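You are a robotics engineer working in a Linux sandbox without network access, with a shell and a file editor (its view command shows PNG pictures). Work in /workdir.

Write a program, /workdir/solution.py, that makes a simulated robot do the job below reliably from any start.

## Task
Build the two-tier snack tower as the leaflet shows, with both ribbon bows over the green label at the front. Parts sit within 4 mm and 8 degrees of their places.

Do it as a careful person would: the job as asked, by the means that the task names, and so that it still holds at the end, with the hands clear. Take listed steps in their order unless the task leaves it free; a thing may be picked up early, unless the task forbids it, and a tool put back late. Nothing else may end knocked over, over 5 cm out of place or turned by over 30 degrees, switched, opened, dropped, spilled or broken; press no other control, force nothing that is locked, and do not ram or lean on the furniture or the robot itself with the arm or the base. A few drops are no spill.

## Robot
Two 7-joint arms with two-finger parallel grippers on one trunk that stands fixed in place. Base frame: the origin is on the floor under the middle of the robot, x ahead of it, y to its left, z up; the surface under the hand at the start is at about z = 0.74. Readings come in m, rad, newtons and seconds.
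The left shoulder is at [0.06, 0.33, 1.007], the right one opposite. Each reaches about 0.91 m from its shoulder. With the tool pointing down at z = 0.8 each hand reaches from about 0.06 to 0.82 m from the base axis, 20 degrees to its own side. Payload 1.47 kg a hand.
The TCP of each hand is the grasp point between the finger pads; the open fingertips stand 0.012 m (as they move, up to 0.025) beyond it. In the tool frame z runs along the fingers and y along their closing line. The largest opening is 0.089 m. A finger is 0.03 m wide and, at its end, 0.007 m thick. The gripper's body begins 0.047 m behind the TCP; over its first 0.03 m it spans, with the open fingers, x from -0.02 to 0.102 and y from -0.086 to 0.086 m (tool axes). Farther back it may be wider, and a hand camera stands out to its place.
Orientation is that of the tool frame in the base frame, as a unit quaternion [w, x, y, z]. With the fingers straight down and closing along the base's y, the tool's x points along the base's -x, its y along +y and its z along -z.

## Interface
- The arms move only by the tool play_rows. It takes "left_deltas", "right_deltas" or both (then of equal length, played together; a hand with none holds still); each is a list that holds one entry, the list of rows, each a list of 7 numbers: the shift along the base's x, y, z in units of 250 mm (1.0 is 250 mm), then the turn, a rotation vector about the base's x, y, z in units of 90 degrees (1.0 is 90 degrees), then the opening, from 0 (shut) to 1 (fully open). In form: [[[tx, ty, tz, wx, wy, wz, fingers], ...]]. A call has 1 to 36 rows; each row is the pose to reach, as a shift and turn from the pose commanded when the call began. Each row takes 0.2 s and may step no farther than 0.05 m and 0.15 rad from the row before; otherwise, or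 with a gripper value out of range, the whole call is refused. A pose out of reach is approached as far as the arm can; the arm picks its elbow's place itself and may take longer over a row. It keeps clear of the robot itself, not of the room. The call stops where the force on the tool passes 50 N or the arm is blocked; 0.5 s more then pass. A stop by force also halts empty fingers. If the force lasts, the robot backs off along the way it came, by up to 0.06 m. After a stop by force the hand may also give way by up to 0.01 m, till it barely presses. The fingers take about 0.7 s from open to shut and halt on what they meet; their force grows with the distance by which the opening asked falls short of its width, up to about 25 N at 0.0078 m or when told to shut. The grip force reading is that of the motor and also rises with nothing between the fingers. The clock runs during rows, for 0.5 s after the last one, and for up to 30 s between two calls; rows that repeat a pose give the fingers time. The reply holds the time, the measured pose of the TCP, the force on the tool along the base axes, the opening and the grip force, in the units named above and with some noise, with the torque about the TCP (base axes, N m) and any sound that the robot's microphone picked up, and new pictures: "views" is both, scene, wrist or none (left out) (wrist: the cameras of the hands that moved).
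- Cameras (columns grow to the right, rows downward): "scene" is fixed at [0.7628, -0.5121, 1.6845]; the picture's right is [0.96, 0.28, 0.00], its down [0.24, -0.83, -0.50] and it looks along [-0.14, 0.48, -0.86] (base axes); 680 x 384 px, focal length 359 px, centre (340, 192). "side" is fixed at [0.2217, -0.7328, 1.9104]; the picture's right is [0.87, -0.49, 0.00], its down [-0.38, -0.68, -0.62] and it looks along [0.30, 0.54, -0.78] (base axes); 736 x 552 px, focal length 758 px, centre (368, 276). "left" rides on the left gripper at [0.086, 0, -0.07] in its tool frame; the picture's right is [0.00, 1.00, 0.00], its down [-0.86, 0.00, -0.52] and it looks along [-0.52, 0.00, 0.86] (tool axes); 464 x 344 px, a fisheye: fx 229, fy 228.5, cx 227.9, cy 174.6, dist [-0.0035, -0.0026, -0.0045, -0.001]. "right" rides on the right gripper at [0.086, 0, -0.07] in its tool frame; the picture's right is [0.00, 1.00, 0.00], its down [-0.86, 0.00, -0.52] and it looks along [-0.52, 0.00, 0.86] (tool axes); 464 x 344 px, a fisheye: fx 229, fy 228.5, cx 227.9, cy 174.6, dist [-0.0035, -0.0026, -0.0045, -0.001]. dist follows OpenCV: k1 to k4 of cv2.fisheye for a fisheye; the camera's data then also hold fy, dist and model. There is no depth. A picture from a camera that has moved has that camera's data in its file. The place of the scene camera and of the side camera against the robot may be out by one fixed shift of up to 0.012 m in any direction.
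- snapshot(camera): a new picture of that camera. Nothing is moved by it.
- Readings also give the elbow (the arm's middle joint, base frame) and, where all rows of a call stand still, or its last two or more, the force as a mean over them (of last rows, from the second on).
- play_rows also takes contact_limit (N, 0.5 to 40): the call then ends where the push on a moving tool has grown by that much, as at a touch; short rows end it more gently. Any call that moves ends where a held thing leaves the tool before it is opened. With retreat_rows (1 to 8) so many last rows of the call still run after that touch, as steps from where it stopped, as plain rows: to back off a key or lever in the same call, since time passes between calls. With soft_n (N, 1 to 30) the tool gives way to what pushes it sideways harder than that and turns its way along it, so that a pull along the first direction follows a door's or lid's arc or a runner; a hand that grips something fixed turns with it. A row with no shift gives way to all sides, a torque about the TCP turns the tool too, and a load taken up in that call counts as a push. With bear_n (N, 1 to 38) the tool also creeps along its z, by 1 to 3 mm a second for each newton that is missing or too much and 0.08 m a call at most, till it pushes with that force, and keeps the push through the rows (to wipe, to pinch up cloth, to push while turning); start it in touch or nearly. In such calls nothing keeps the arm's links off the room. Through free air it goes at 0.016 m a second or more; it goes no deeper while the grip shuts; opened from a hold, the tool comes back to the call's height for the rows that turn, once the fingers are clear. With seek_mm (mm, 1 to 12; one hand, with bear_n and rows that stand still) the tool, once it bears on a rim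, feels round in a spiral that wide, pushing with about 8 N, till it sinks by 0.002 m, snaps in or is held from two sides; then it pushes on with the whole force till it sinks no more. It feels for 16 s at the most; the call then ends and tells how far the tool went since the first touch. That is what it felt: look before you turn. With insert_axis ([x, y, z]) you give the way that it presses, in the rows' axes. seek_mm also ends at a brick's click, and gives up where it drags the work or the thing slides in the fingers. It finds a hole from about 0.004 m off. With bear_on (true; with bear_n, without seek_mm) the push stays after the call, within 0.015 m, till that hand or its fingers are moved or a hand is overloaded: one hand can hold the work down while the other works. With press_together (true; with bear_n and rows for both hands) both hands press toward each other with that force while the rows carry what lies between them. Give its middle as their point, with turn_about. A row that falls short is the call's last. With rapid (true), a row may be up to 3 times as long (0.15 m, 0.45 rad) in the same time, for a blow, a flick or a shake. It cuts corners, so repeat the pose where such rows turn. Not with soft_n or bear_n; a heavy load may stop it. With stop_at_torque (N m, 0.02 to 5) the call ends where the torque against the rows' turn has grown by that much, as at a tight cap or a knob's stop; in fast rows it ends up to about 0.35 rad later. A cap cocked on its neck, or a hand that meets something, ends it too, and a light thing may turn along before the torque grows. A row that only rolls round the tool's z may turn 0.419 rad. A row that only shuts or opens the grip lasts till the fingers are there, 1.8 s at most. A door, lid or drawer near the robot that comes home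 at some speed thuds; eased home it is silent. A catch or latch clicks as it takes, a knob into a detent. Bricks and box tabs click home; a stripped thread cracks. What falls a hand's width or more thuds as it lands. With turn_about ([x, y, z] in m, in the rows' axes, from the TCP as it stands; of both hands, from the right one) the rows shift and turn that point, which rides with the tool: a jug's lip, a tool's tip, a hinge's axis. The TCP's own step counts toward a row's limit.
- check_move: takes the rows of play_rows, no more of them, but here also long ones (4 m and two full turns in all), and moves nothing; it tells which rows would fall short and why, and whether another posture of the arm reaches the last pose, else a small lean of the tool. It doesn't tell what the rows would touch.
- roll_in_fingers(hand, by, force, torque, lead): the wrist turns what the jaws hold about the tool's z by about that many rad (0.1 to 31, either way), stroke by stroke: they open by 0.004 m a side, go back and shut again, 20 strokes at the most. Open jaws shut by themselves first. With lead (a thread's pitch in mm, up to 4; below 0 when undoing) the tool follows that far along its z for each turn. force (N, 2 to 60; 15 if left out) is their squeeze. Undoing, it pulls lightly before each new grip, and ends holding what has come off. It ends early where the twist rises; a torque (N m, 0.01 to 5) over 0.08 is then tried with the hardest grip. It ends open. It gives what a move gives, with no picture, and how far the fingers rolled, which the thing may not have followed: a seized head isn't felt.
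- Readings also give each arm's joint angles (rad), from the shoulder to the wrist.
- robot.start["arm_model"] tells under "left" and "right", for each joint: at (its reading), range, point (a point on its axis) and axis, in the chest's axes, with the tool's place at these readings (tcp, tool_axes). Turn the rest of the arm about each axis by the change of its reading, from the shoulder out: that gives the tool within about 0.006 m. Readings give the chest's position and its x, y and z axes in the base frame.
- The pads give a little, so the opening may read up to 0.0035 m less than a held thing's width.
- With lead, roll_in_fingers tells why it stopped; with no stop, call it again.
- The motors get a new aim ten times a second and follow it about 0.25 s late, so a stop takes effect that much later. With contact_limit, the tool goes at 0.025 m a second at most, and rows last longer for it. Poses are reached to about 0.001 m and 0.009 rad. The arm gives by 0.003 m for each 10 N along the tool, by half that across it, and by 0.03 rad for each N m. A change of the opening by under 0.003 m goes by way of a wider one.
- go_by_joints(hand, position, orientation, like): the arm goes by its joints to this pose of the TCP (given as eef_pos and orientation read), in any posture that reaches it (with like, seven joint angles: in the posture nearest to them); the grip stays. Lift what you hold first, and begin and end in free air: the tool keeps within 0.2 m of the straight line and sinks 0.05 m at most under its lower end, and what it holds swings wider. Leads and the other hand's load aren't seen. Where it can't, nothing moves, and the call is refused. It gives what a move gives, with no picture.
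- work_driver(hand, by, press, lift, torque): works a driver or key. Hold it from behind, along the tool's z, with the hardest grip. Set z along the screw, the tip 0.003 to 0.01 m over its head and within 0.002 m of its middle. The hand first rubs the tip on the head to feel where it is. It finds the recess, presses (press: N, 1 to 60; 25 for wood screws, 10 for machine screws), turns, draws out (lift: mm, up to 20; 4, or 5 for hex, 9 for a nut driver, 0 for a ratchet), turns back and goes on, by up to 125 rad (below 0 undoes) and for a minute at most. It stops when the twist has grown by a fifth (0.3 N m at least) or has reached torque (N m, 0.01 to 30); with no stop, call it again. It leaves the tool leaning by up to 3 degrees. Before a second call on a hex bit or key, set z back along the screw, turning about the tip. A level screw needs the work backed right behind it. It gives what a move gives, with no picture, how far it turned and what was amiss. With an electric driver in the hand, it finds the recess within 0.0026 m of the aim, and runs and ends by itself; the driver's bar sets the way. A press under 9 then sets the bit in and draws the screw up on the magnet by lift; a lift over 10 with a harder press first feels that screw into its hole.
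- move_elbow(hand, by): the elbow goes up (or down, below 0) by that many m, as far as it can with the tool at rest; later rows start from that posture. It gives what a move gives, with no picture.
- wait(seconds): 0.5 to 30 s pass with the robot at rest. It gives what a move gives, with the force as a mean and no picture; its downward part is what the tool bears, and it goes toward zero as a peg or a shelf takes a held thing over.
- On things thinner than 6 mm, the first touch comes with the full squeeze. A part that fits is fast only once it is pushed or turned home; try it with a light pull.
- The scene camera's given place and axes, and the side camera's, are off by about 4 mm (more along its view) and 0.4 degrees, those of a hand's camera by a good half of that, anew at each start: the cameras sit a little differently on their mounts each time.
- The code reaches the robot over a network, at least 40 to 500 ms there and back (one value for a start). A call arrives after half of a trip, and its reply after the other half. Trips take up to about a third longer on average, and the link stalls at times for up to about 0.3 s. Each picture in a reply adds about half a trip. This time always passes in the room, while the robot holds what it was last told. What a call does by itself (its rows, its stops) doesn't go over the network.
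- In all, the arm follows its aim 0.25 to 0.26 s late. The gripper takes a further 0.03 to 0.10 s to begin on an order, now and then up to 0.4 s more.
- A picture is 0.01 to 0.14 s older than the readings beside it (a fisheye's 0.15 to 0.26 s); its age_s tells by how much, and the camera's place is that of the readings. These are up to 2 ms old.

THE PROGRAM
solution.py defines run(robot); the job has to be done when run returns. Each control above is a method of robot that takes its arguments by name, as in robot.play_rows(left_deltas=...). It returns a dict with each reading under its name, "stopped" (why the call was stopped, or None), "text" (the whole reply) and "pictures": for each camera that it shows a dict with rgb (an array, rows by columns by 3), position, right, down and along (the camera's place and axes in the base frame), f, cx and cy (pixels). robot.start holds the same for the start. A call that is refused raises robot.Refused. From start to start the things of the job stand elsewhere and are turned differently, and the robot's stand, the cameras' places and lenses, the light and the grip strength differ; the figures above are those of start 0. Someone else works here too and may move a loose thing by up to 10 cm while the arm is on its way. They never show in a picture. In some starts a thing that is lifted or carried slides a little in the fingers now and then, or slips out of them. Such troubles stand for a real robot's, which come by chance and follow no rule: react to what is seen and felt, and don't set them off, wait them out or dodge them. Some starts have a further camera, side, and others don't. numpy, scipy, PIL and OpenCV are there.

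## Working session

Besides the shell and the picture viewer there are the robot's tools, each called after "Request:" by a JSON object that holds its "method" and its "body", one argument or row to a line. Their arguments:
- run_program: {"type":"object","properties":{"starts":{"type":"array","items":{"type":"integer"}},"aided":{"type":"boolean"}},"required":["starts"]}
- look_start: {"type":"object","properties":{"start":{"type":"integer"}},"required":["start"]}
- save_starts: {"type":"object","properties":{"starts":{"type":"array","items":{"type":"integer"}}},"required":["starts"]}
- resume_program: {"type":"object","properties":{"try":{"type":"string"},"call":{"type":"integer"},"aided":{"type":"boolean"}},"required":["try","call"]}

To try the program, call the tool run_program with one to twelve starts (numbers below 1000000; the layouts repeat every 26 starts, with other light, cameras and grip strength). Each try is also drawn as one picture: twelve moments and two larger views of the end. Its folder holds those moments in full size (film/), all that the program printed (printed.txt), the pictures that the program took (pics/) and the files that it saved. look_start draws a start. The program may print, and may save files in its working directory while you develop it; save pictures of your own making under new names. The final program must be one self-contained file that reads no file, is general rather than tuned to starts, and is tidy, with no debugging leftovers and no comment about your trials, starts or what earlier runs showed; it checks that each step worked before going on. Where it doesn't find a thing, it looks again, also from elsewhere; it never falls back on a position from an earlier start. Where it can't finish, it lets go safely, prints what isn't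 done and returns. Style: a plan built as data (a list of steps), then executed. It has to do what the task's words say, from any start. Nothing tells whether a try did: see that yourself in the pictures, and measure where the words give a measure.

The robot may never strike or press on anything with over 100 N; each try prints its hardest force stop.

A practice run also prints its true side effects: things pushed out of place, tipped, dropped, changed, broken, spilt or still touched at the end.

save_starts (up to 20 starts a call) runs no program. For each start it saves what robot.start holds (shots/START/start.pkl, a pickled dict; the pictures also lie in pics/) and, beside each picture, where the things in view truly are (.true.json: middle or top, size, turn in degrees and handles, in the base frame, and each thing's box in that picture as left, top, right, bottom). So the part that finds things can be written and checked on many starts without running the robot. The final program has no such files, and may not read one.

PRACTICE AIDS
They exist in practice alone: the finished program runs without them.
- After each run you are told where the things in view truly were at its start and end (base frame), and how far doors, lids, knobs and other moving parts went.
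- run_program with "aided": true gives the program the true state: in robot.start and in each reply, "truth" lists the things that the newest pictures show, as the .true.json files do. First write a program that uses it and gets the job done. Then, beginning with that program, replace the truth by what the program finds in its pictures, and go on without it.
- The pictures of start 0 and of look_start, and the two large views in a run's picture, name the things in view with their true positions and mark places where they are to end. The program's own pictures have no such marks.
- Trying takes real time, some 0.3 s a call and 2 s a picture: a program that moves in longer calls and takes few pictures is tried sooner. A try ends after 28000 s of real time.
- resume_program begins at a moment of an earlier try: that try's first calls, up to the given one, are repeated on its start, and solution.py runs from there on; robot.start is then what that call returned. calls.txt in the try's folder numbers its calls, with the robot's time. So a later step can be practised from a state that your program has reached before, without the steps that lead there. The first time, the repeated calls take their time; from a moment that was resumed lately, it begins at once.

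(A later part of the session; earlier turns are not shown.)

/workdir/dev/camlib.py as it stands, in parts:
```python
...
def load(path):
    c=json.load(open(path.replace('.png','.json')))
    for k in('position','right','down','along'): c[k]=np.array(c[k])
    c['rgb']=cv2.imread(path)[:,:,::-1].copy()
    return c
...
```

```bash
cd /workdir/dev; cat p1_geometry.py p2_robot.py
```

```text
"""Builds the two-tier snack tower of the leaflet.

The hand cameras find every part by fitting its shape to the pictures. PLAN lists the
leaflet's steps; each one picks a part, measures how it sits in the fingers, sets it in
its place and checks the result. Lengths are in metres, and a pose is a 4 x 4 matrix in
the robot's base frame.
"""
import math
from dataclasses import dataclass, field

import cv2
import numpy as np
from scipy import ndimage
from scipy.spatial.transform import Rotation

# ---------------------------------------------------------------- poses and solids

X, Y, Z = np.eye(3)


def pose(position=(0, 0, 0), axes=np.eye(3)):
    out = np.eye(4)
    out[:3, :3], out[:3, 3] = axes, position
    return out


def shift(x=0.0, y=0.0, z=0.0):
    return pose((x, y, z))


def turn(axis, degrees):
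    return pose(axes=Rotation.from_rotvec(np.radians(degrees) * np.asarray(axis)).as_matrix())


def twist(vector):
    """The pose of a shift and a rotation vector, given as six numbers."""
    return pose(vector[:3], Rotation.from_rotvec(vector[3:]).as_matrix())


def inv(frame):
    return np.linalg.inv(frame)


def apply(frame, points):
    return np.asarray(points) @ frame[:3, :3].T + frame[:3, 3]


def unit(vector):
    return vector / (np.linalg.norm(vector, axis=-1, keepdims=True) + 1e-12)


def heading(frame):
    return math.degrees(math.atan2(frame[1, 0], frame[0, 0]))


def wrap(degrees, period=360):
    return (degrees + period / 2) % period - period / 2


def apart(a, b):
    """Distance and angle in degrees between two poses."""
    cosine = (np.trace(a[:3, :3].T @ b[:3, :3]) - 1) / 2
    return np.linalg.norm(a[:3, 3] - b[:3, 3]), math.degrees(math.acos(np.clip(cosine, -1, 1)))


def solid(frame, half, disc=0.0, ball=0.0):
    """A box swept by a disc (about its z) and a ball, as a row of 17 numbers."""
    return np.r_[frame[:3, 3], frame[:3, :3].ravel(), half, disc, ball]


def block(xs, ys, zs):
    spans = np.array([xs, ys, zs], float)
    return solid(pose(spans.mean(1)), np.abs(spans[:, 1] - spans[:, 0]) / 2)


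def drum(radius, bottom, top):
    return solid(shift(z=(bottom + top) / 2), (0, 0, (top - bottom) / 2), disc=radius)


def rods(a, b, radius):
    """Capsules from the points a to the points b."""
    z = unit(b - a)
    x = unit(np.cross(z, [0.36, 0.48, 0.8]))
    out = np.zeros(a.shape[:-1] + (17,))
    out[..., :3] = (a + b) / 2
    out[..., 3:12] = np.stack([x, np.cross(z, x), z], -1).reshape(a.shape[:-1] + (9,))
    out[..., 14], out[..., 16] = np.linalg.norm(b - a, axis=-1) / 2, radius
    return out


def placed(frames, solids):
    """Solids (k, 17) carried to each of the frames (..., 4, 4)."""
    solids, frames = np.asarray(solids), np.asarray(frames)
    axes = frames[..., None, :3, :3]
    out = np.broadcast_to(solids, frames.shape[:-2] + solids.shape).copy()
    out[..., :3] = (axes @ solids[:, :3, None])[..., 0] + frames[..., None, :3, 3]
    out[..., 3:12] = (axes @ solids[:, 3:12].reshape(-1, 3, 3)).reshape(out.shape[:-1] + (9,))
    return out


def extent(solids, directions):
    """How far each solid reaches from its middle along each of its directions."""
    local = directions @ solids[:, 3:12].reshape(-1, 3, 3)
    return ((np.abs(local) * solids[:, None, 12:15]).sum(-1) + solids[:, None, 16]
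            + solids[:, None, 15] * np.hypot(local[..., 0], local[..., 1]))


def clearance(moving, fixed, cap=0.03):
    """For each group of solids (n, k, 17), a lower bound of its gap to the fixed ones."""
    out = np.full(len(moving), cap)
    if not len(fixed) or not moving.size:
        return out
    flat, fixed = moving.reshape(-1, 17), np.asarray(fixed)
    reach = extent(flat, np.eye(3)[None])[:, None] + extent(fixed, np.eye(3)[None]) + cap
    i, j = np.nonzero((np.abs(flat[:, None, :3] - fixed[:, :3]) < reach).all(-1))
    a, b = flat[i], fixed[j]
    line = b[:, None, :3] - a[:, None, :3]
    ax, bx = (s[:, 3:12].reshape(-1, 3, 3).swapaxes(1, 2) for s in (a, b))
    crossed = np.cross(ax[:, :, None], bx[:, None]).reshape(-1, 9, 3)
    directions = unit(np.concatenate([ax, bx, crossed, line, line * [1, 1, 0]], 1) + 1e-7 * X)
    gaps = np.abs((directions * line).sum(-1)) - extent(a, directions) - extent(b, directions)
    np.minimum.at(out, i // moving.shape[1], gaps.max(1))
    return out


# ---------------------------------------------------------------- the robot's shape

FULL_OPENING = 0.089
FINGER_HALF = 0.016
UPPER_ARM = np.array([0.0525, 0.0, 0.293])
FOREARM = np.array([-0.0775, 0.0, 0.3425])
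WRIST = np.array([-0.076, 0.0, 0.2468])
POINTING_DOWN = turn(X, 180)
LENS = pose((0.0862, 0, -0.0708), np.array([[0, 1, 0], [-0.8556, 0, -0.5176], [-0.5176, 0, 0.8556]]).T)
HOUSING = [
    block((-0.030, 0.030), (-0.053, 0.053), (-0.090, -0.040)),
    block((-0.039, 0.039), (-0.053, 0.053), (-0.185, -0.090)),
    block((-0.060, -0.030), (-0.018, 0.018), (-0.120, -0.077)),
    block((0.070, 0.112), (-0.014, 0.014), (-0.100, -0.063)),
    block((0.035, 0.080), (-0.008, 0.008), (-0.125, -0.085)),
]


def fingertip(opening):
    """How far the fingertips stand beyond the TCP."""
    return float(np.interp(opening, [0, 0.03, 0.053, 0.07, FULL_OPENING], [0.024, 0.0245, 0.022, 0.018, 0.012]))


def fingers(opening, shut=None):
    """The solids that the fingers sweep between two openings."""
    shut = opening if shut is None else shut
    tip, back = fingertip(shut), fingertip(opening)
    bands = [(0.007, tip, back - 0.014), (0.013, tip - 0.014, back - 0.042),
             (0.028, tip - 0.042, back - 0.058), (0.045, tip - 0.058, back - 0.095)]
    return [block((-FINGER_HALF, FINGER_HALF), (side * shut / 2, side * (opening / 2 + thick)), (low, high))
            for side in (-1, 1) for thick, low, high in bands]


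def about(axis, angles):
    """Rotation matrices about the y (1) or z (2) axis."""
    i, j = ((2, 0), (0, 1))[axis - 1]
    out = np.zeros(np.shape(angles) + (3, 3))
    out[..., axis, axis] = 1
    out[..., i, i] = out[..., j, j] = np.cos(angles)
    out[..., j, i], out[..., i, j] = np.sin(angles), -np.sin(angles)
    return out


class Arm:
    """Kinematics of one arm."""

    def __init__(self, start, side):
        model = start["arm_model"][side]
        self.shoulder = np.array(start["chest position"]) + model["point"][0]
        self.signs = np.where(np.arange(7) % 2, 1.0, np.sign(model["axis"][0][2]))
        self.low, self.high = np.array(model["range"]).T

    def forward(self, joints):
        """Tool poses and the solids of the links at joint angles (n, 7)."""
        q = np.asarray(joints) * self.signs
        upper = about(2, q[:, 0]) @ about(1, q[:, 1]) @ about(2, q[:, 2])
        fore = upper @ about(1, q[:, 3])
        hand = fore @ about(2, q[:, 4]) @ about(1, q[:, 5])
        elbow = self.shoulder + upper @ UPPER_ARM
        wrist = elbow + fore @ FOREARM
        tools = np.tile(np.eye(4), (len(q), 1, 1))
        tools[:, :3, :3], tools[:, :3, 3] = hand @ about(2, q[:, 6] + np.pi), wrist + hand @ WRIST
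        bend = elbow + fore @ (FOREARM * X)
        links = [rods(np.broadcast_to(self.shoulder, elbow.shape), elbow, 0.08),
                 rods(elbow, bend, 0.08), rods(bend, wrist - 0.03 * fore[..., 2], 0.055),
                 rods(wrist - 0.035 * hand[..., 1], wrist + 0.035 * hand[..., 1], 0.055),
                 rods(wrist, wrist + hand @ (WRIST * [1, 0, 0.12]), 0.048)]
        return tools, np.stack(links, 1)

    def postures(self, tools, last):
        """The postures, and their costs, that reach tool poses (n, 4, 4) at last-joint angles (n, k)."""
        hand = tools[:, None, :3, :3] @ about(2, -last - np.pi)
        line = tools[:, None, :3, 3] - hand @ WRIST - self.shoulder
        length = np.linalg.norm(line, axis=-1)
        a, b = np.linalg.norm(UPPER_ARM), np.linalg.norm(FOREARM)
        fold = np.arccos(np.clip((length ** 2 - a * a - b * b) / (2 * a * b), -1, 1))
        elbow = fold + math.atan2(UPPER_ARM[0], UPPER_ARM[2]) - math.atan2(FOREARM[0], FOREARM[2])
        seen = unit(about(1, -elbow) @ UPPER_ARM + FOREARM)
        line, pivot = unit(line), hand[..., 1]
        slant = (line * pivot).sum(-1)
        first = unit(pivot - slant[..., None] * line)
        cosine = -seen[..., 2] * slant / (seen[..., 0] * np.sqrt(1 - slant ** 2) + 1e-12)
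        found, costs = [], []
        for sign in (1, -1):
            sine = sign * np.sqrt(np.clip(1 - cosine ** 2, 0, 1))
            across = np.clip(cosine, -1, 1)[..., None] * first + sine[..., None] * np.cross(line, first)
            z = seen[..., 2:] * line + seen[..., :1] * across
            x = seen[..., :1] * line - seen[..., 2:] * across
            fore = np.stack([x, np.cross(z, x), z], -1)
            upper, rest = fore @ about(1, -elbow), fore.swapaxes(-1, -2) @ hand
            lean = np.where(upper[..., 2, 0] > 0, -1.0, 1.0)
            q = np.stack([np.arctan2(lean * upper[..., 1, 2], lean * upper[..., 0, 2]),
                          lean * np.arccos(np.clip(upper[..., 2, 2], -1, 1)),
                          np.arctan2(lean * upper[..., 2, 1], -lean * upper[..., 2, 0]), elbow,
                          np.arctan2(-rest[..., 0, 1], rest[..., 1, 1]),
                          np.arctan2(-rest[..., 2, 0], rest[..., 2, 2]),
                          last], -1) * self.signs
            level = unit(np.cross(Z, line))
            swivel = np.arccos(np.clip((fore[..., 1] * level).sum(-1), -1, 1))
            valid = ((np.abs(cosine) <= 1) & (length < a + b - 0.002) & (swivel < 1.0)
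                     & (q > self.low + 0.1).all(-1) & (q < self.high - 0.1).all(-1))
            cost = (4 * swivel ** 2 + 0.3 * q[..., 2] ** 2 + 0.15 * q[..., 4] ** 2
                    + 2 * np.clip(1 - np.abs(q[..., 5]) / 0.4, 0, 1)
                    + 3 * np.clip(1 - (a + b - length) / 0.02, 0, 1)
                    + 3 * np.clip(np.abs(q[..., 6]) - 2.5, 0, 1))
            found.append(q)
            costs.append(np.where(valid, cost, np.inf))
        return np.concatenate(found, 1), np.concatenate(costs, 1)

    def solve(self, tools, near=None):
        """The easiest posture for each tool pose, close to `near` if given; inf cost if there is none."""
        tools = np.asarray(tools).reshape(-1, 4, 4)
        rows, middle = np.arange(len(tools)), np.zeros((len(tools), 1))
        for samples in (np.linspace(-2.9, 2.9, 81), np.linspace(-0.07, 0.07, 29)):
            q, cost = self.postures(tools, middle + samples)
            score = cost
            if near is not None:
                change = np.abs(q - np.reshape(near, (-1, 1, 7)))[..., 3:]
                cost = np.where(change.max(-1) < 1.3, cost, np.inf)
                score = cost + 3 * (change ** 2).sum(-1)
            best = score.argmin(1)
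            middle = q[rows, best, 6:] * self.signs[6]
        return q[rows, best], cost[rows, best]
```

```bash
cd /workdir/dev; cat p3_hand.py; cat /tmp/collect.py; cat camlib.py
```

```text
# ---------------------------------------------------------------- moving a hand

class Trouble(Exception):
    """A step went wrong in a way that a fresh look may put right."""


class Link:
    """The robot with its newest readings."""

    def __init__(self, robot):
        self.robot, self.state = robot, robot.start

    def call(self, control, **arguments):
        self.state = getattr(self.robot, control)(**arguments)
        return self.state


class Hand:
    """One arm with its gripper and camera."""

    def __init__(self, link, side):
        self.link, self.side = link, side
        self.arm = Arm(link.state, side)
        self.aim = self.tool
        self.opening = FULL_OPENING
        self.load = []
        self.mount = np.eye(4)
        self.home = pose(self.arm.shoulder + (0.23, 0, 0.02)) @ POINTING_DOWN

    def read(self, name):
        return np.array(self.link.state[f"{self.side}_{name}"])

    @property
    def tool(self):
        return pose(self.read("eef_pos"), Rotation.from_quat(np.roll(self.read("orientation"), -1)).as_matrix())

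    @property
    def joints(self):
        return self.read("joint angles")

    @property
    def width(self):
        return float(self.read("gripper_width"))

    def solids(self, joints=None):
        """Links, gripper and load at joint angles (n, 7), or as they stand."""
        tools, links = self.arm.forward(self.joints[None] if joints is None else joints)
        return np.concatenate([links, placed(tools, HOUSING + fingers(self.width) + self.load)], 1)

    def glide(self, *targets, opening=None, touch=None, step=0.035, rest=0, **options):
        """Go along straight lines through the targets; tell whether the last one was reached."""
        self.opening = self.opening if opening is None else float(np.clip(opening, 0, FULL_OPENING))
        rows, last = [], self.aim
        for target in targets or [self.aim]:
            distance, angle = apart(last, target)
            count = max(1, math.ceil(distance / step), math.ceil(angle / 7.5))
            spin = Rotation.from_matrix(target[:3, :3] @ last[:3, :3].T).as_rotvec()
            for part in np.arange(1, count + 1) / count:
                position = last[:3, 3] + part * (target[:3, 3] - last[:3, 3])
                rotation = Rotation.from_rotvec(part * spin) * Rotation.from_matrix(last[:3, :3] @ self.aim[:3, :3].T)
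                rows.append(np.r_[(position - self.aim[:3, 3]) / 0.25, rotation.as_rotvec() / (np.pi / 2),
                                  self.opening / FULL_OPENING].tolist())
            last = target
        if touch:
            options["contact_limit"] = touch
        reply = self.link.call("play_rows", **{f"{self.side}_deltas": [rows + rows[-1:] * rest]}, **options)
        reached = not reply["stopped"] and apart(self.tool, last)[0] < 0.007
        self.aim = last if reached else self.tool
        return reached

    def swing(self, target, joints):
        """Go by the joints; tell whether the robot did so."""
        orientation = np.roll(Rotation.from_matrix(target[:3, :3]).as_quat(), 1)
        try:
            reply = self.link.call("go_by_joints", hand=self.side, position=target[:3, 3].tolist(),
                                   orientation=orientation.tolist(), like=joints.tolist())
        except self.link.robot.Refused:
            return False
        reached = not reply["stopped"] and apart(self.tool, target)[0] < 0.007
        self.aim = target if reached else self.tool
        return reached

    def way_is_clear(self, start, goal, obstacles):
        count = 3 + int(np.abs(goal - start).max() / 0.06)
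        joints = np.linspace(start, goal, count)
        gaps = clearance(self.solids(joints), obstacles)
        needed = min(0.015, gaps[0] - 0.003, gaps[-1] - 0.003)
        path = self.arm.forward(joints)[0][:, :3, 3]
        straight = np.linspace(path[0], path[-1], count)
        return (gaps.min() >= needed and np.linalg.norm(path - straight, axis=1).max() < 0.17
                and path[:, 2].min() > min(path[0, 2], path[-1, 2]) - 0.04)

    def travel(self, target, obstacles, joints=None):
        """Go to a pose in free air, by way of raised poses where the direct way is not clear."""
        if joints is None:
            (joints,), (cost,) = self.arm.solve(target)
            if not np.isfinite(cost):
                raise Trouble("a pose is out of reach")
        if np.abs(joints - self.joints).max() < 0.02 and apart(self.aim, target)[0] < 0.001:
            return
        here = self.aim
        pulled = [unit(self.arm.shoulder - frame[:3, 3]) * [0.07, 0.07, 0] + 0.07 * Z for frame in (here, target)]
        middle = pose(np.r_[(here[:2, 3] + target[:2, 3]) / 2 * [0.8, 1], max(here[2, 3], target[2, 3], 1.0) + 0.06])
        stops = np.array([shift(z=0.06) @ here, pose(pulled[0]) @ here, shift(z=0.06) @ target, pose(pulled[1]) @ target,
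                          middle @ POINTING_DOWN, shift(0.1, 0, 0.08) @ self.home])
        early, early_cost = self.arm.solve(stops[:2], self.joints)
        late, late_cost = self.arm.solve(stops[2:4], joints)
        between, between_cost = self.arm.solve(stops[4:])
        usable = np.isfinite(np.r_[early_cost, late_cost, between_cost, 0, 0])
        postures = np.vstack([early, late, between, joints, self.joints])
        stops = list(stops) + [target]
        routes = [[]] + [[a] for a in range(6)] + [[a, b] for a in (0, 1) for b in (2, 3, 4, 5)]
        routes += [[a, b] for a in (4, 5) for b in (2, 3)] + [[a, b, c] for a in (0, 1) for b in (4, 5) for c in (2, 3)]
        clear = {}
        for route in routes:
            legs = list(zip([7] + route, route + [6]))
            for leg in legs:
                if leg not in clear:
                    clear[leg] = usable[list(leg)].all() and self.way_is_clear(*postures[list(leg)], obstacles)
                if not clear[leg]:
                    break
            else:
                if all(self.swing(stops[b], postures[b]) for _, b in legs):
                    return
                if self.aim is not here:
                    break
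        raise Trouble(f"the {self.side} arm found no free way")

    def look(self):
        picture = self.link.robot.snapshot(camera=self.side)["pictures"][self.side]
        return View(picture, self)


import pickle
class View:
    def __init__(s,p,h): s.p=p
def run(robot):
    link=Link(robot); H={s:Hand(link,s) for s in('left','right')}
    T={t['name']:t for t in robot.start['truth']}
    hoop=np.array(T['large ribbon hoop']['centre']); base=np.array(T['tower base']['centre'])
    o=shift(round(hoop[0]/.05-11.6)*.05+.62,round((hoop[1]+.04)/.05)*.05+.29,0)
    room=placed(o,[block((-.4,.4),(-1,.7),(.6,.87)),block((.36,.6),(-1,1),(.6,2)),block((-1,.6),(.67,1),(0,2)),block((.24,.4),(-.21,.21),(.7,1.02))])
    def obst(h): return np.vstack([room,H['left' if h=='right' else 'right'].solids()[0]])
    out=[]
    def shot(h,cam,yaw,tilt,tag):
        for dt in(0,10,-10,20):
            t=pose(cam)@turn(Z,yaw)@turn(Y,-tilt-dt)@POINTING_DOWN@pose(-LENS[:3,3])
            try: H[h].travel(t,obst(h)); break
            except Trouble as e: print(tag,dt,e)
        else: return
        out.append((tag,h,H[h].look().p,{k:v for k,v in link.state.items() if k not in('pictures','text')}))
    H['left'].travel(H['left'].home,obst('left'))
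    if abs(base[0]-.564)<.002 and abs(base[1]-.008)<.002: return test(link,H,T,obst)
    for c,y,t in(((-.17,-.12),0,35),((-.13,-.36),20,35),((.10,-.34),0,35),((.06,-.14),30,30)):
        shot('right',apply(o,[*c,1.06]),y,t,'survey')
    def calib(h):
        b=np.degrees(np.arctan2(*(base-H[h].arm.shoulder)[1::-1]))
        for y in(-100,0,100):
            shot(h,base*[1,1,0]+apply(turn(Z,b+y),[.05 if y else .02,0,1.0]),b+y,10 if y else 25,'calib')
    calib('right')
    H['right'].travel(H['right'].home,obst('right'))
    calib('left')
    for c,y,t in(((.08,.06),-30,30),((.14,.27),0,35),((.09,.47),0,30),((-.02,.27),0,25),((-.12,.44),0,35),((-.17,.16),0,35)):
        shot('left',apply(o,[*c,1.06]),y,t,'survey')
    pickle.dump(out,open('views.pkl','wb'))

def test(link,H,T,obst):
    np.set_printoptions(precision=4,suppress=True)
    r,l=H['right'],H['left']; base=np.array(T['tower base']['centre'])
    def rep(t): print(t,r.tool[:3,3],r.width,r.read('force'),link.state['stopped'] and link.state['stopped'][:50],[x for x in link.state['text'].split('\n') if 'sound' in x or 'heard' in x])
    def snap(h,n): pickle.dump((h.look().p,r.tool),open(n+'.pkl','wb'))
    ob=lambda h: obst(h)[1:]
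    up=lambda t,d: shift(z=d)@t
    def show(n,dz,yaws,base_t=pose((.42,-.1,1.05))@POINTING_DOWN):
        r.travel(base_t,ob('right'))
        for k,(yaw,cz) in enumerate(yaws):
            r.travel(base_t@turn(Z,yaw),ob('right'))
            t=pose((.42,.07,1.05-dz+cz))@turn(Z,-90)@turn(Y,-121+(25 if cz>.03 else -15 if cz<-.03 else 0))@POINTING_DOWN@pose(-LENS[:3,3])
            t=shift(y=.04)@t
            l.travel(t,ob('left')[:3]); snap(l,f'{n}{k}')
        l.travel(l.home,ob('left')[:3])
    # column
    c=T['card column']; g=pose(c['centre'])@turn(Z,c['yaw'])@shift(z=.042)@POINTING_DOWN
    r.travel(up(g,.07),ob('right')); r.glide(opening=.058); snap(r,'colA'); r.glide(g,step=.015,rest=2); r.glide(opening=0); rep('col'); r.glide(up(g,.08)); snap(r,'colB')
    p=pose((base[0],base[1],.781+.089))@POINTING_DOWN
    r.travel(up(p,.04),ob('right')); r.glide(up(p,.004),step=.01,rest=2); r.glide(); rep('over'); snap(r,'colC'); r.glide(up(p,-.04),touch=4); rep('in'); r.glide(opening=.055); r.glide(up(p,.06))
    # knot
    h=np.array(T['large ribbon hoop']['centre'])+[.0095,0,0]
    g=pose((h[0]-.103,h[1],.749+.003+.024))@POINTING_DOWN
    r.travel(up(g,.06),ob('right')); r.glide(opening=.024); r.glide(up(g,.03),rest=2); r.glide(g,touch=3); rep('knot'); snap(r,'knotA'); r.glide(opening=0); rep('knot shut'); g=r.aim; r.glide(up(g,.08)); snap(r,'knotB')
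    show('hoop',.02,[(0,0),(60,0.)])
    r.travel(up(g,.08),ob('right')); r.glide(up(g,.015),rest=2); r.glide(up(g,-.004),touch=3); rep('hoop down'); r.glide(opening=.024); r.glide(up(g,.08))
    # tier
    t=np.array(T['upper tier']['centre']); g=pose((t[0],t[1],.841))@POINTING_DOWN
    r.travel(up(g,.06),ob('right')); r.glide(opening=.045); r.glide(g,step=.015,rest=2); r.glide(opening=0); rep('tier'); r.glide(up(g,.1))
    show('tier',.08,[(0,0),(0,-.05)])
    p=pose((base[0],base[1],.855+.092))@POINTING_DOWN
    r.travel(up(p,.03),ob('right')); r.glide(up(p,.004),step=.01,rest=2); r.glide(); snap(r,'tierC'); r.glide(up(p,-.04),touch=4); rep('tier on'); r.glide(opening=.045); r.glide(up(p,.05)); snap(r,'tierD')
    # topper
    g=pose((.724,-.3545,.816))@turn(Z,-90)@POINTING_DOWN
    r.travel(up(g,.08),ob('right')); r.glide(opening=.035); snap(r,'topA'); r.glide(g,touch=3); rep('top'); r.glide(opening=0); rep('top shut'); snap(r,'topB'); r.glide(up(r.aim,.1)); snap(r,'topC')
    show('top',.02,[(0,0),(80,0)])
    print([ (t['name'],t['centre'],t['yaw'],t['tilt'],t['foot_top_z']) for t in link.robot.snapshot(camera='side')['truth'] if t['name'][:3] in('car','upp','lar','sma','cre','tow')])
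import numpy as np, json, cv2
def load(path):
    c=json.load(open(path.replace('.png','.json')))
    for k in('position','right','down','along'): c[k]=np.array(c[k])
    c['rgb']=cv2.imread(path)[:,:,::-1].copy()
    return c
def proj(c,P):
    P=np.asarray(P,float); d=P-c['position']
    x,y,z=d@c['right'],d@c['down'],d@c['along']
    if c.get('model')=='fisheye':
        r=np.hypot(x,y)+1e-12; t=np.arctan2(r,z); k=c['dist']; t2=t*t
        td=t*(1+t2*(k[0]+t2*(k[1]+t2*(k[2]+t2*k[3]))))
        return np.stack([c['cx']+c['f']*td*x/r,c['cy']+c['fy']*td*y/r],-1)
    return np.stack([c['cx']+c['f']*x/z,c['cy']+c['f']*y/z],-1)
def ray(c,uv):
    uv=np.asarray(uv,float)
    x=(uv[...,0]-c['cx'])/c['f']; y=(uv[...,1]-c['cy'])/c.get('fy',c['f'])
    if c.get('model')=='fisheye':
        td=np.hypot(x,y)+1e-12; t=td.copy(); k=c['dist']
        for _ in range(8):
            t2=t*t; t=td/(1+t2*(k[0]+t2*(k[1]+t2*(k[2]+t2*k[3]))))
        s=np.sin(t)/td; x,y,z=x*s,y*s,np.cos(t)
    else: z=np.ones_like(x)
    d=x[...,None]*c['right']+y[...,None]*c['down']+z[...,None]*c['along']
    return d/np.linalg.norm(d,axis=-1,keepdims=True)
def onz(c,uv,z):
    d=ray(c,uv); return c['position']+d*((z-c['position'][2])/d[...,2])[...,None]
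def tri(obs):
    A=np.zeros((3,3));b=np.zeros(3)
    for c,uv in obs:
        d=ray(c,uv); M=np.eye(3)-np.outer(d,d); A+=M; b+=M@c['position']
    return np.linalg.solve(A,b)
def warp(c,origin,ex,ey,w,h,res):
    u,v=np.meshgrid(np.arange(w)*res,np.arange(h)*res)
    P=np.asarray(origin)+u[...,None]*np.asarray(ex)+v[...,None]*np.asarray(ey)
    m=proj(c,P).astype(np.float32)
    return cv2.remap(c['rgb'],m[...,0],m[...,1],cv2.INTER_CUBIC)
def save(p,rgb): cv2.imwrite(p,np.ascontiguousarray(rgb[:,:,::-1]))
```

```bash
cd /workdir; mkdir -p /tmp/v; cat > /tmp/sheet.py <<'E'
import sys,pickle,cv2,numpy as np
def sheet(ims,cols,scale=1,out='/tmp/v/a.png'):
    ims=[cv2.resize(i,None,fx=scale,fy=scale,interpolation=cv2.INTER_CUBIC) for i in ims]
    h=max(i.shape[0] for i in ims); w=max(i.shape[1] for i in ims)
    rows=-(-len(ims)//cols); S=np.zeros((rows*h,cols*w,3),np.uint8)
    for k,i in enumerate(ims): S[k//cols*h:k//cols*h+i.shape[0],k%cols*w:k%cols*w+i.shape[1]]=i
    cv2.imwrite(out,S[:,:,::-1])
E
python3 - <<'E'
import sys;sys.path.insert(0,'/tmp')
from sheet import *
ims=[]
for n in('knotA','knotB','colA','colC'):
    p,t=pickle.load(open(f'runs/008_start0/{n}.pkl','rb')); ims.append(p['rgb']); print(n,t[:3,3])
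sheet(ims,2,1.8)
E
ls runs/006_start0 runs/004_start0 runs/008_start0
```

```text
knotA [ 0.4879 -0.3395  0.7976]
knotB [ 0.4877 -0.3385  0.8784]
colA [ 0.504  -0.1596  0.9081]
colC [0.5636 0.0079 0.8742]
runs/004_start0:
base0.pkl
base1.pkl
base2.pkl
calls.txt
film
film.png
hoop0.pkl
hoop1.pkl
leaf0.pkl
leaf1.pkl
leaf2.pkl
leaf3.pkl
leaf4.pkl
leaf5.pkl
leaf6.pkl
pics
printed.txt
solution.py
tier0.pkl
top0.pkl

runs/006_start0:
calls.txt
film
film.png
hoopA.pkl
hoopB.pkl
hoopC.pkl
hoopD.pkl
hoopE.pkl
log.pkl
pics
printed.txt
solution.py
tierhand.pkl
tierhand2.pkl
under.pkl
under2.pkl

runs/008_start0:
calls.txt
colA.pkl
colB.pkl
colC.pkl
film
film.png
knotA.pkl
knotB.pkl
pics
printed.txt
solution.py
```

View /tmp/v/a.png

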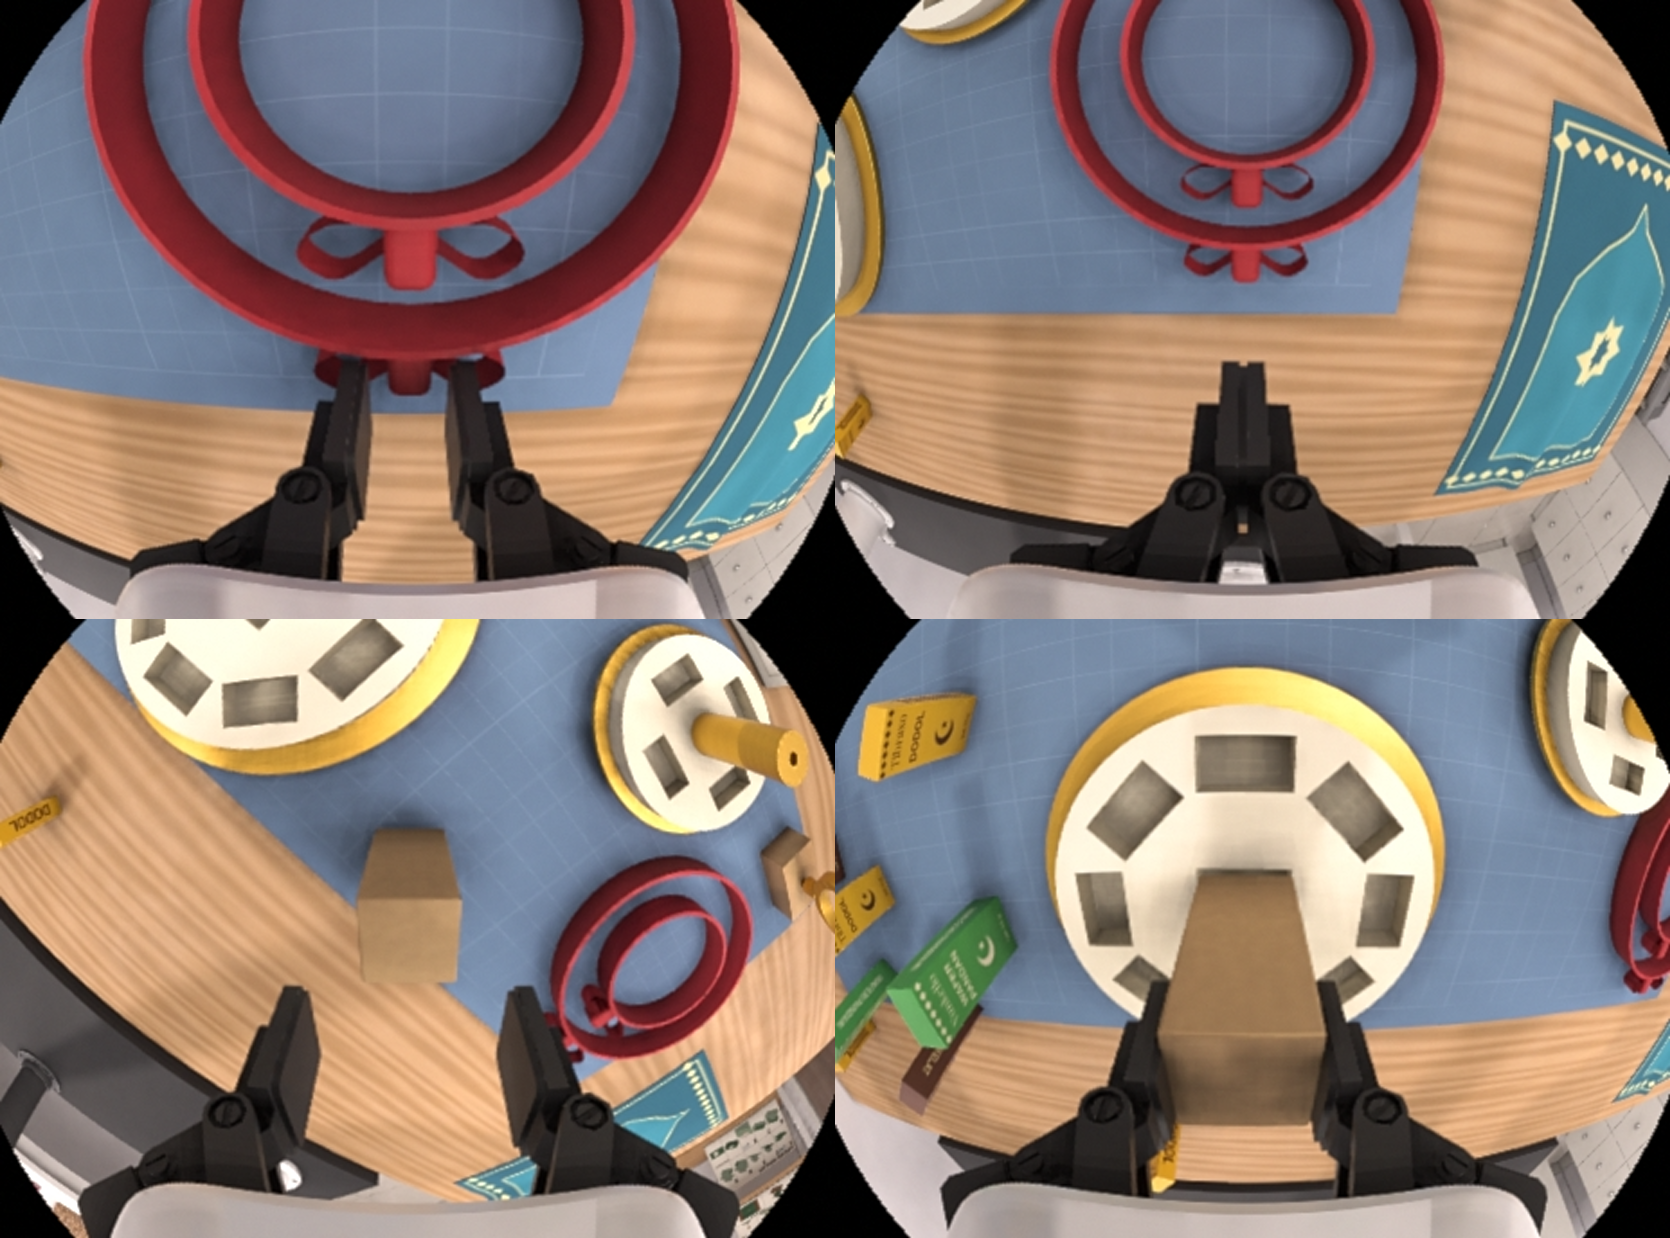

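View /workdir/start0/pics/000_side.png

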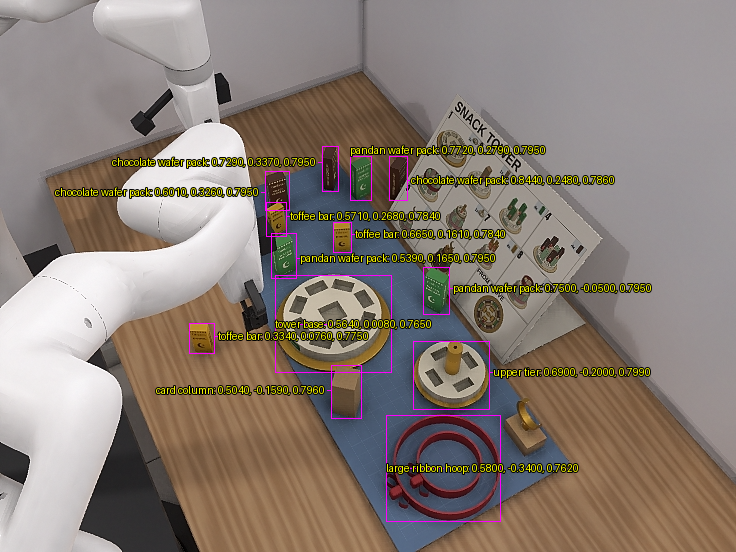

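```bash
cd /workdir; python3 - <<'E'
import sys;sys.path.insert(0,'/tmp')
from sheet import *
ims=[]
for n in('006_start0/hoopA','006_start0/hoopB','006_start0/hoopC','006_start0/hoopD','006_start0/hoopE','004_start0/hoop0','004_start0/hoop1','004_start0/top0','006_start0/under'):
    p=pickle.load(open(f'runs/{n}.pkl','rb'))
    if isinstance(p,tuple): p=p[0]
    if 'rgb' not in p: print(p.keys())
    ims.append(p['rgb']); print(n,p['position'],p['along'])
sheet(ims,3,1.35)
E
```

```text
006_start0/hoopA [ 0.5345 -0.3402  0.955 ] [-0.1912  0.0011 -0.9816]
006_start0/hoopB [ 0.5355 -0.3403  0.8917] [-1.913e-01  9.000e-04 -9.815e-01]
006_start0/hoopC [ 0.5344 -0.3385  0.9554] [-0.1916  0.0013 -0.9815]
006_start0/hoopD [ 0.456  -0.1499  1.0757] [-0.1937  0.0019 -0.9811]
006_start0/hoopE [0.4803 0.1639 1.0721] [-0.0055 -0.9325 -0.3612]
004_start0/hoop0 [ 0.4813 -0.3401  0.9225] [ 5.217e-01 -8.000e-04 -8.531e-01]
004_start0/hoop1 [ 0.5583 -0.3383  0.9596] [ 0.1033  0.     -0.9946]
004_start0/top0 [ 0.5503 -0.3702  0.8897] [ 0.7202  0.0059 -0.6937]
006_start0/under [0.4796 0.2143 1.1328] [-0.002  -0.932  -0.3625]
```

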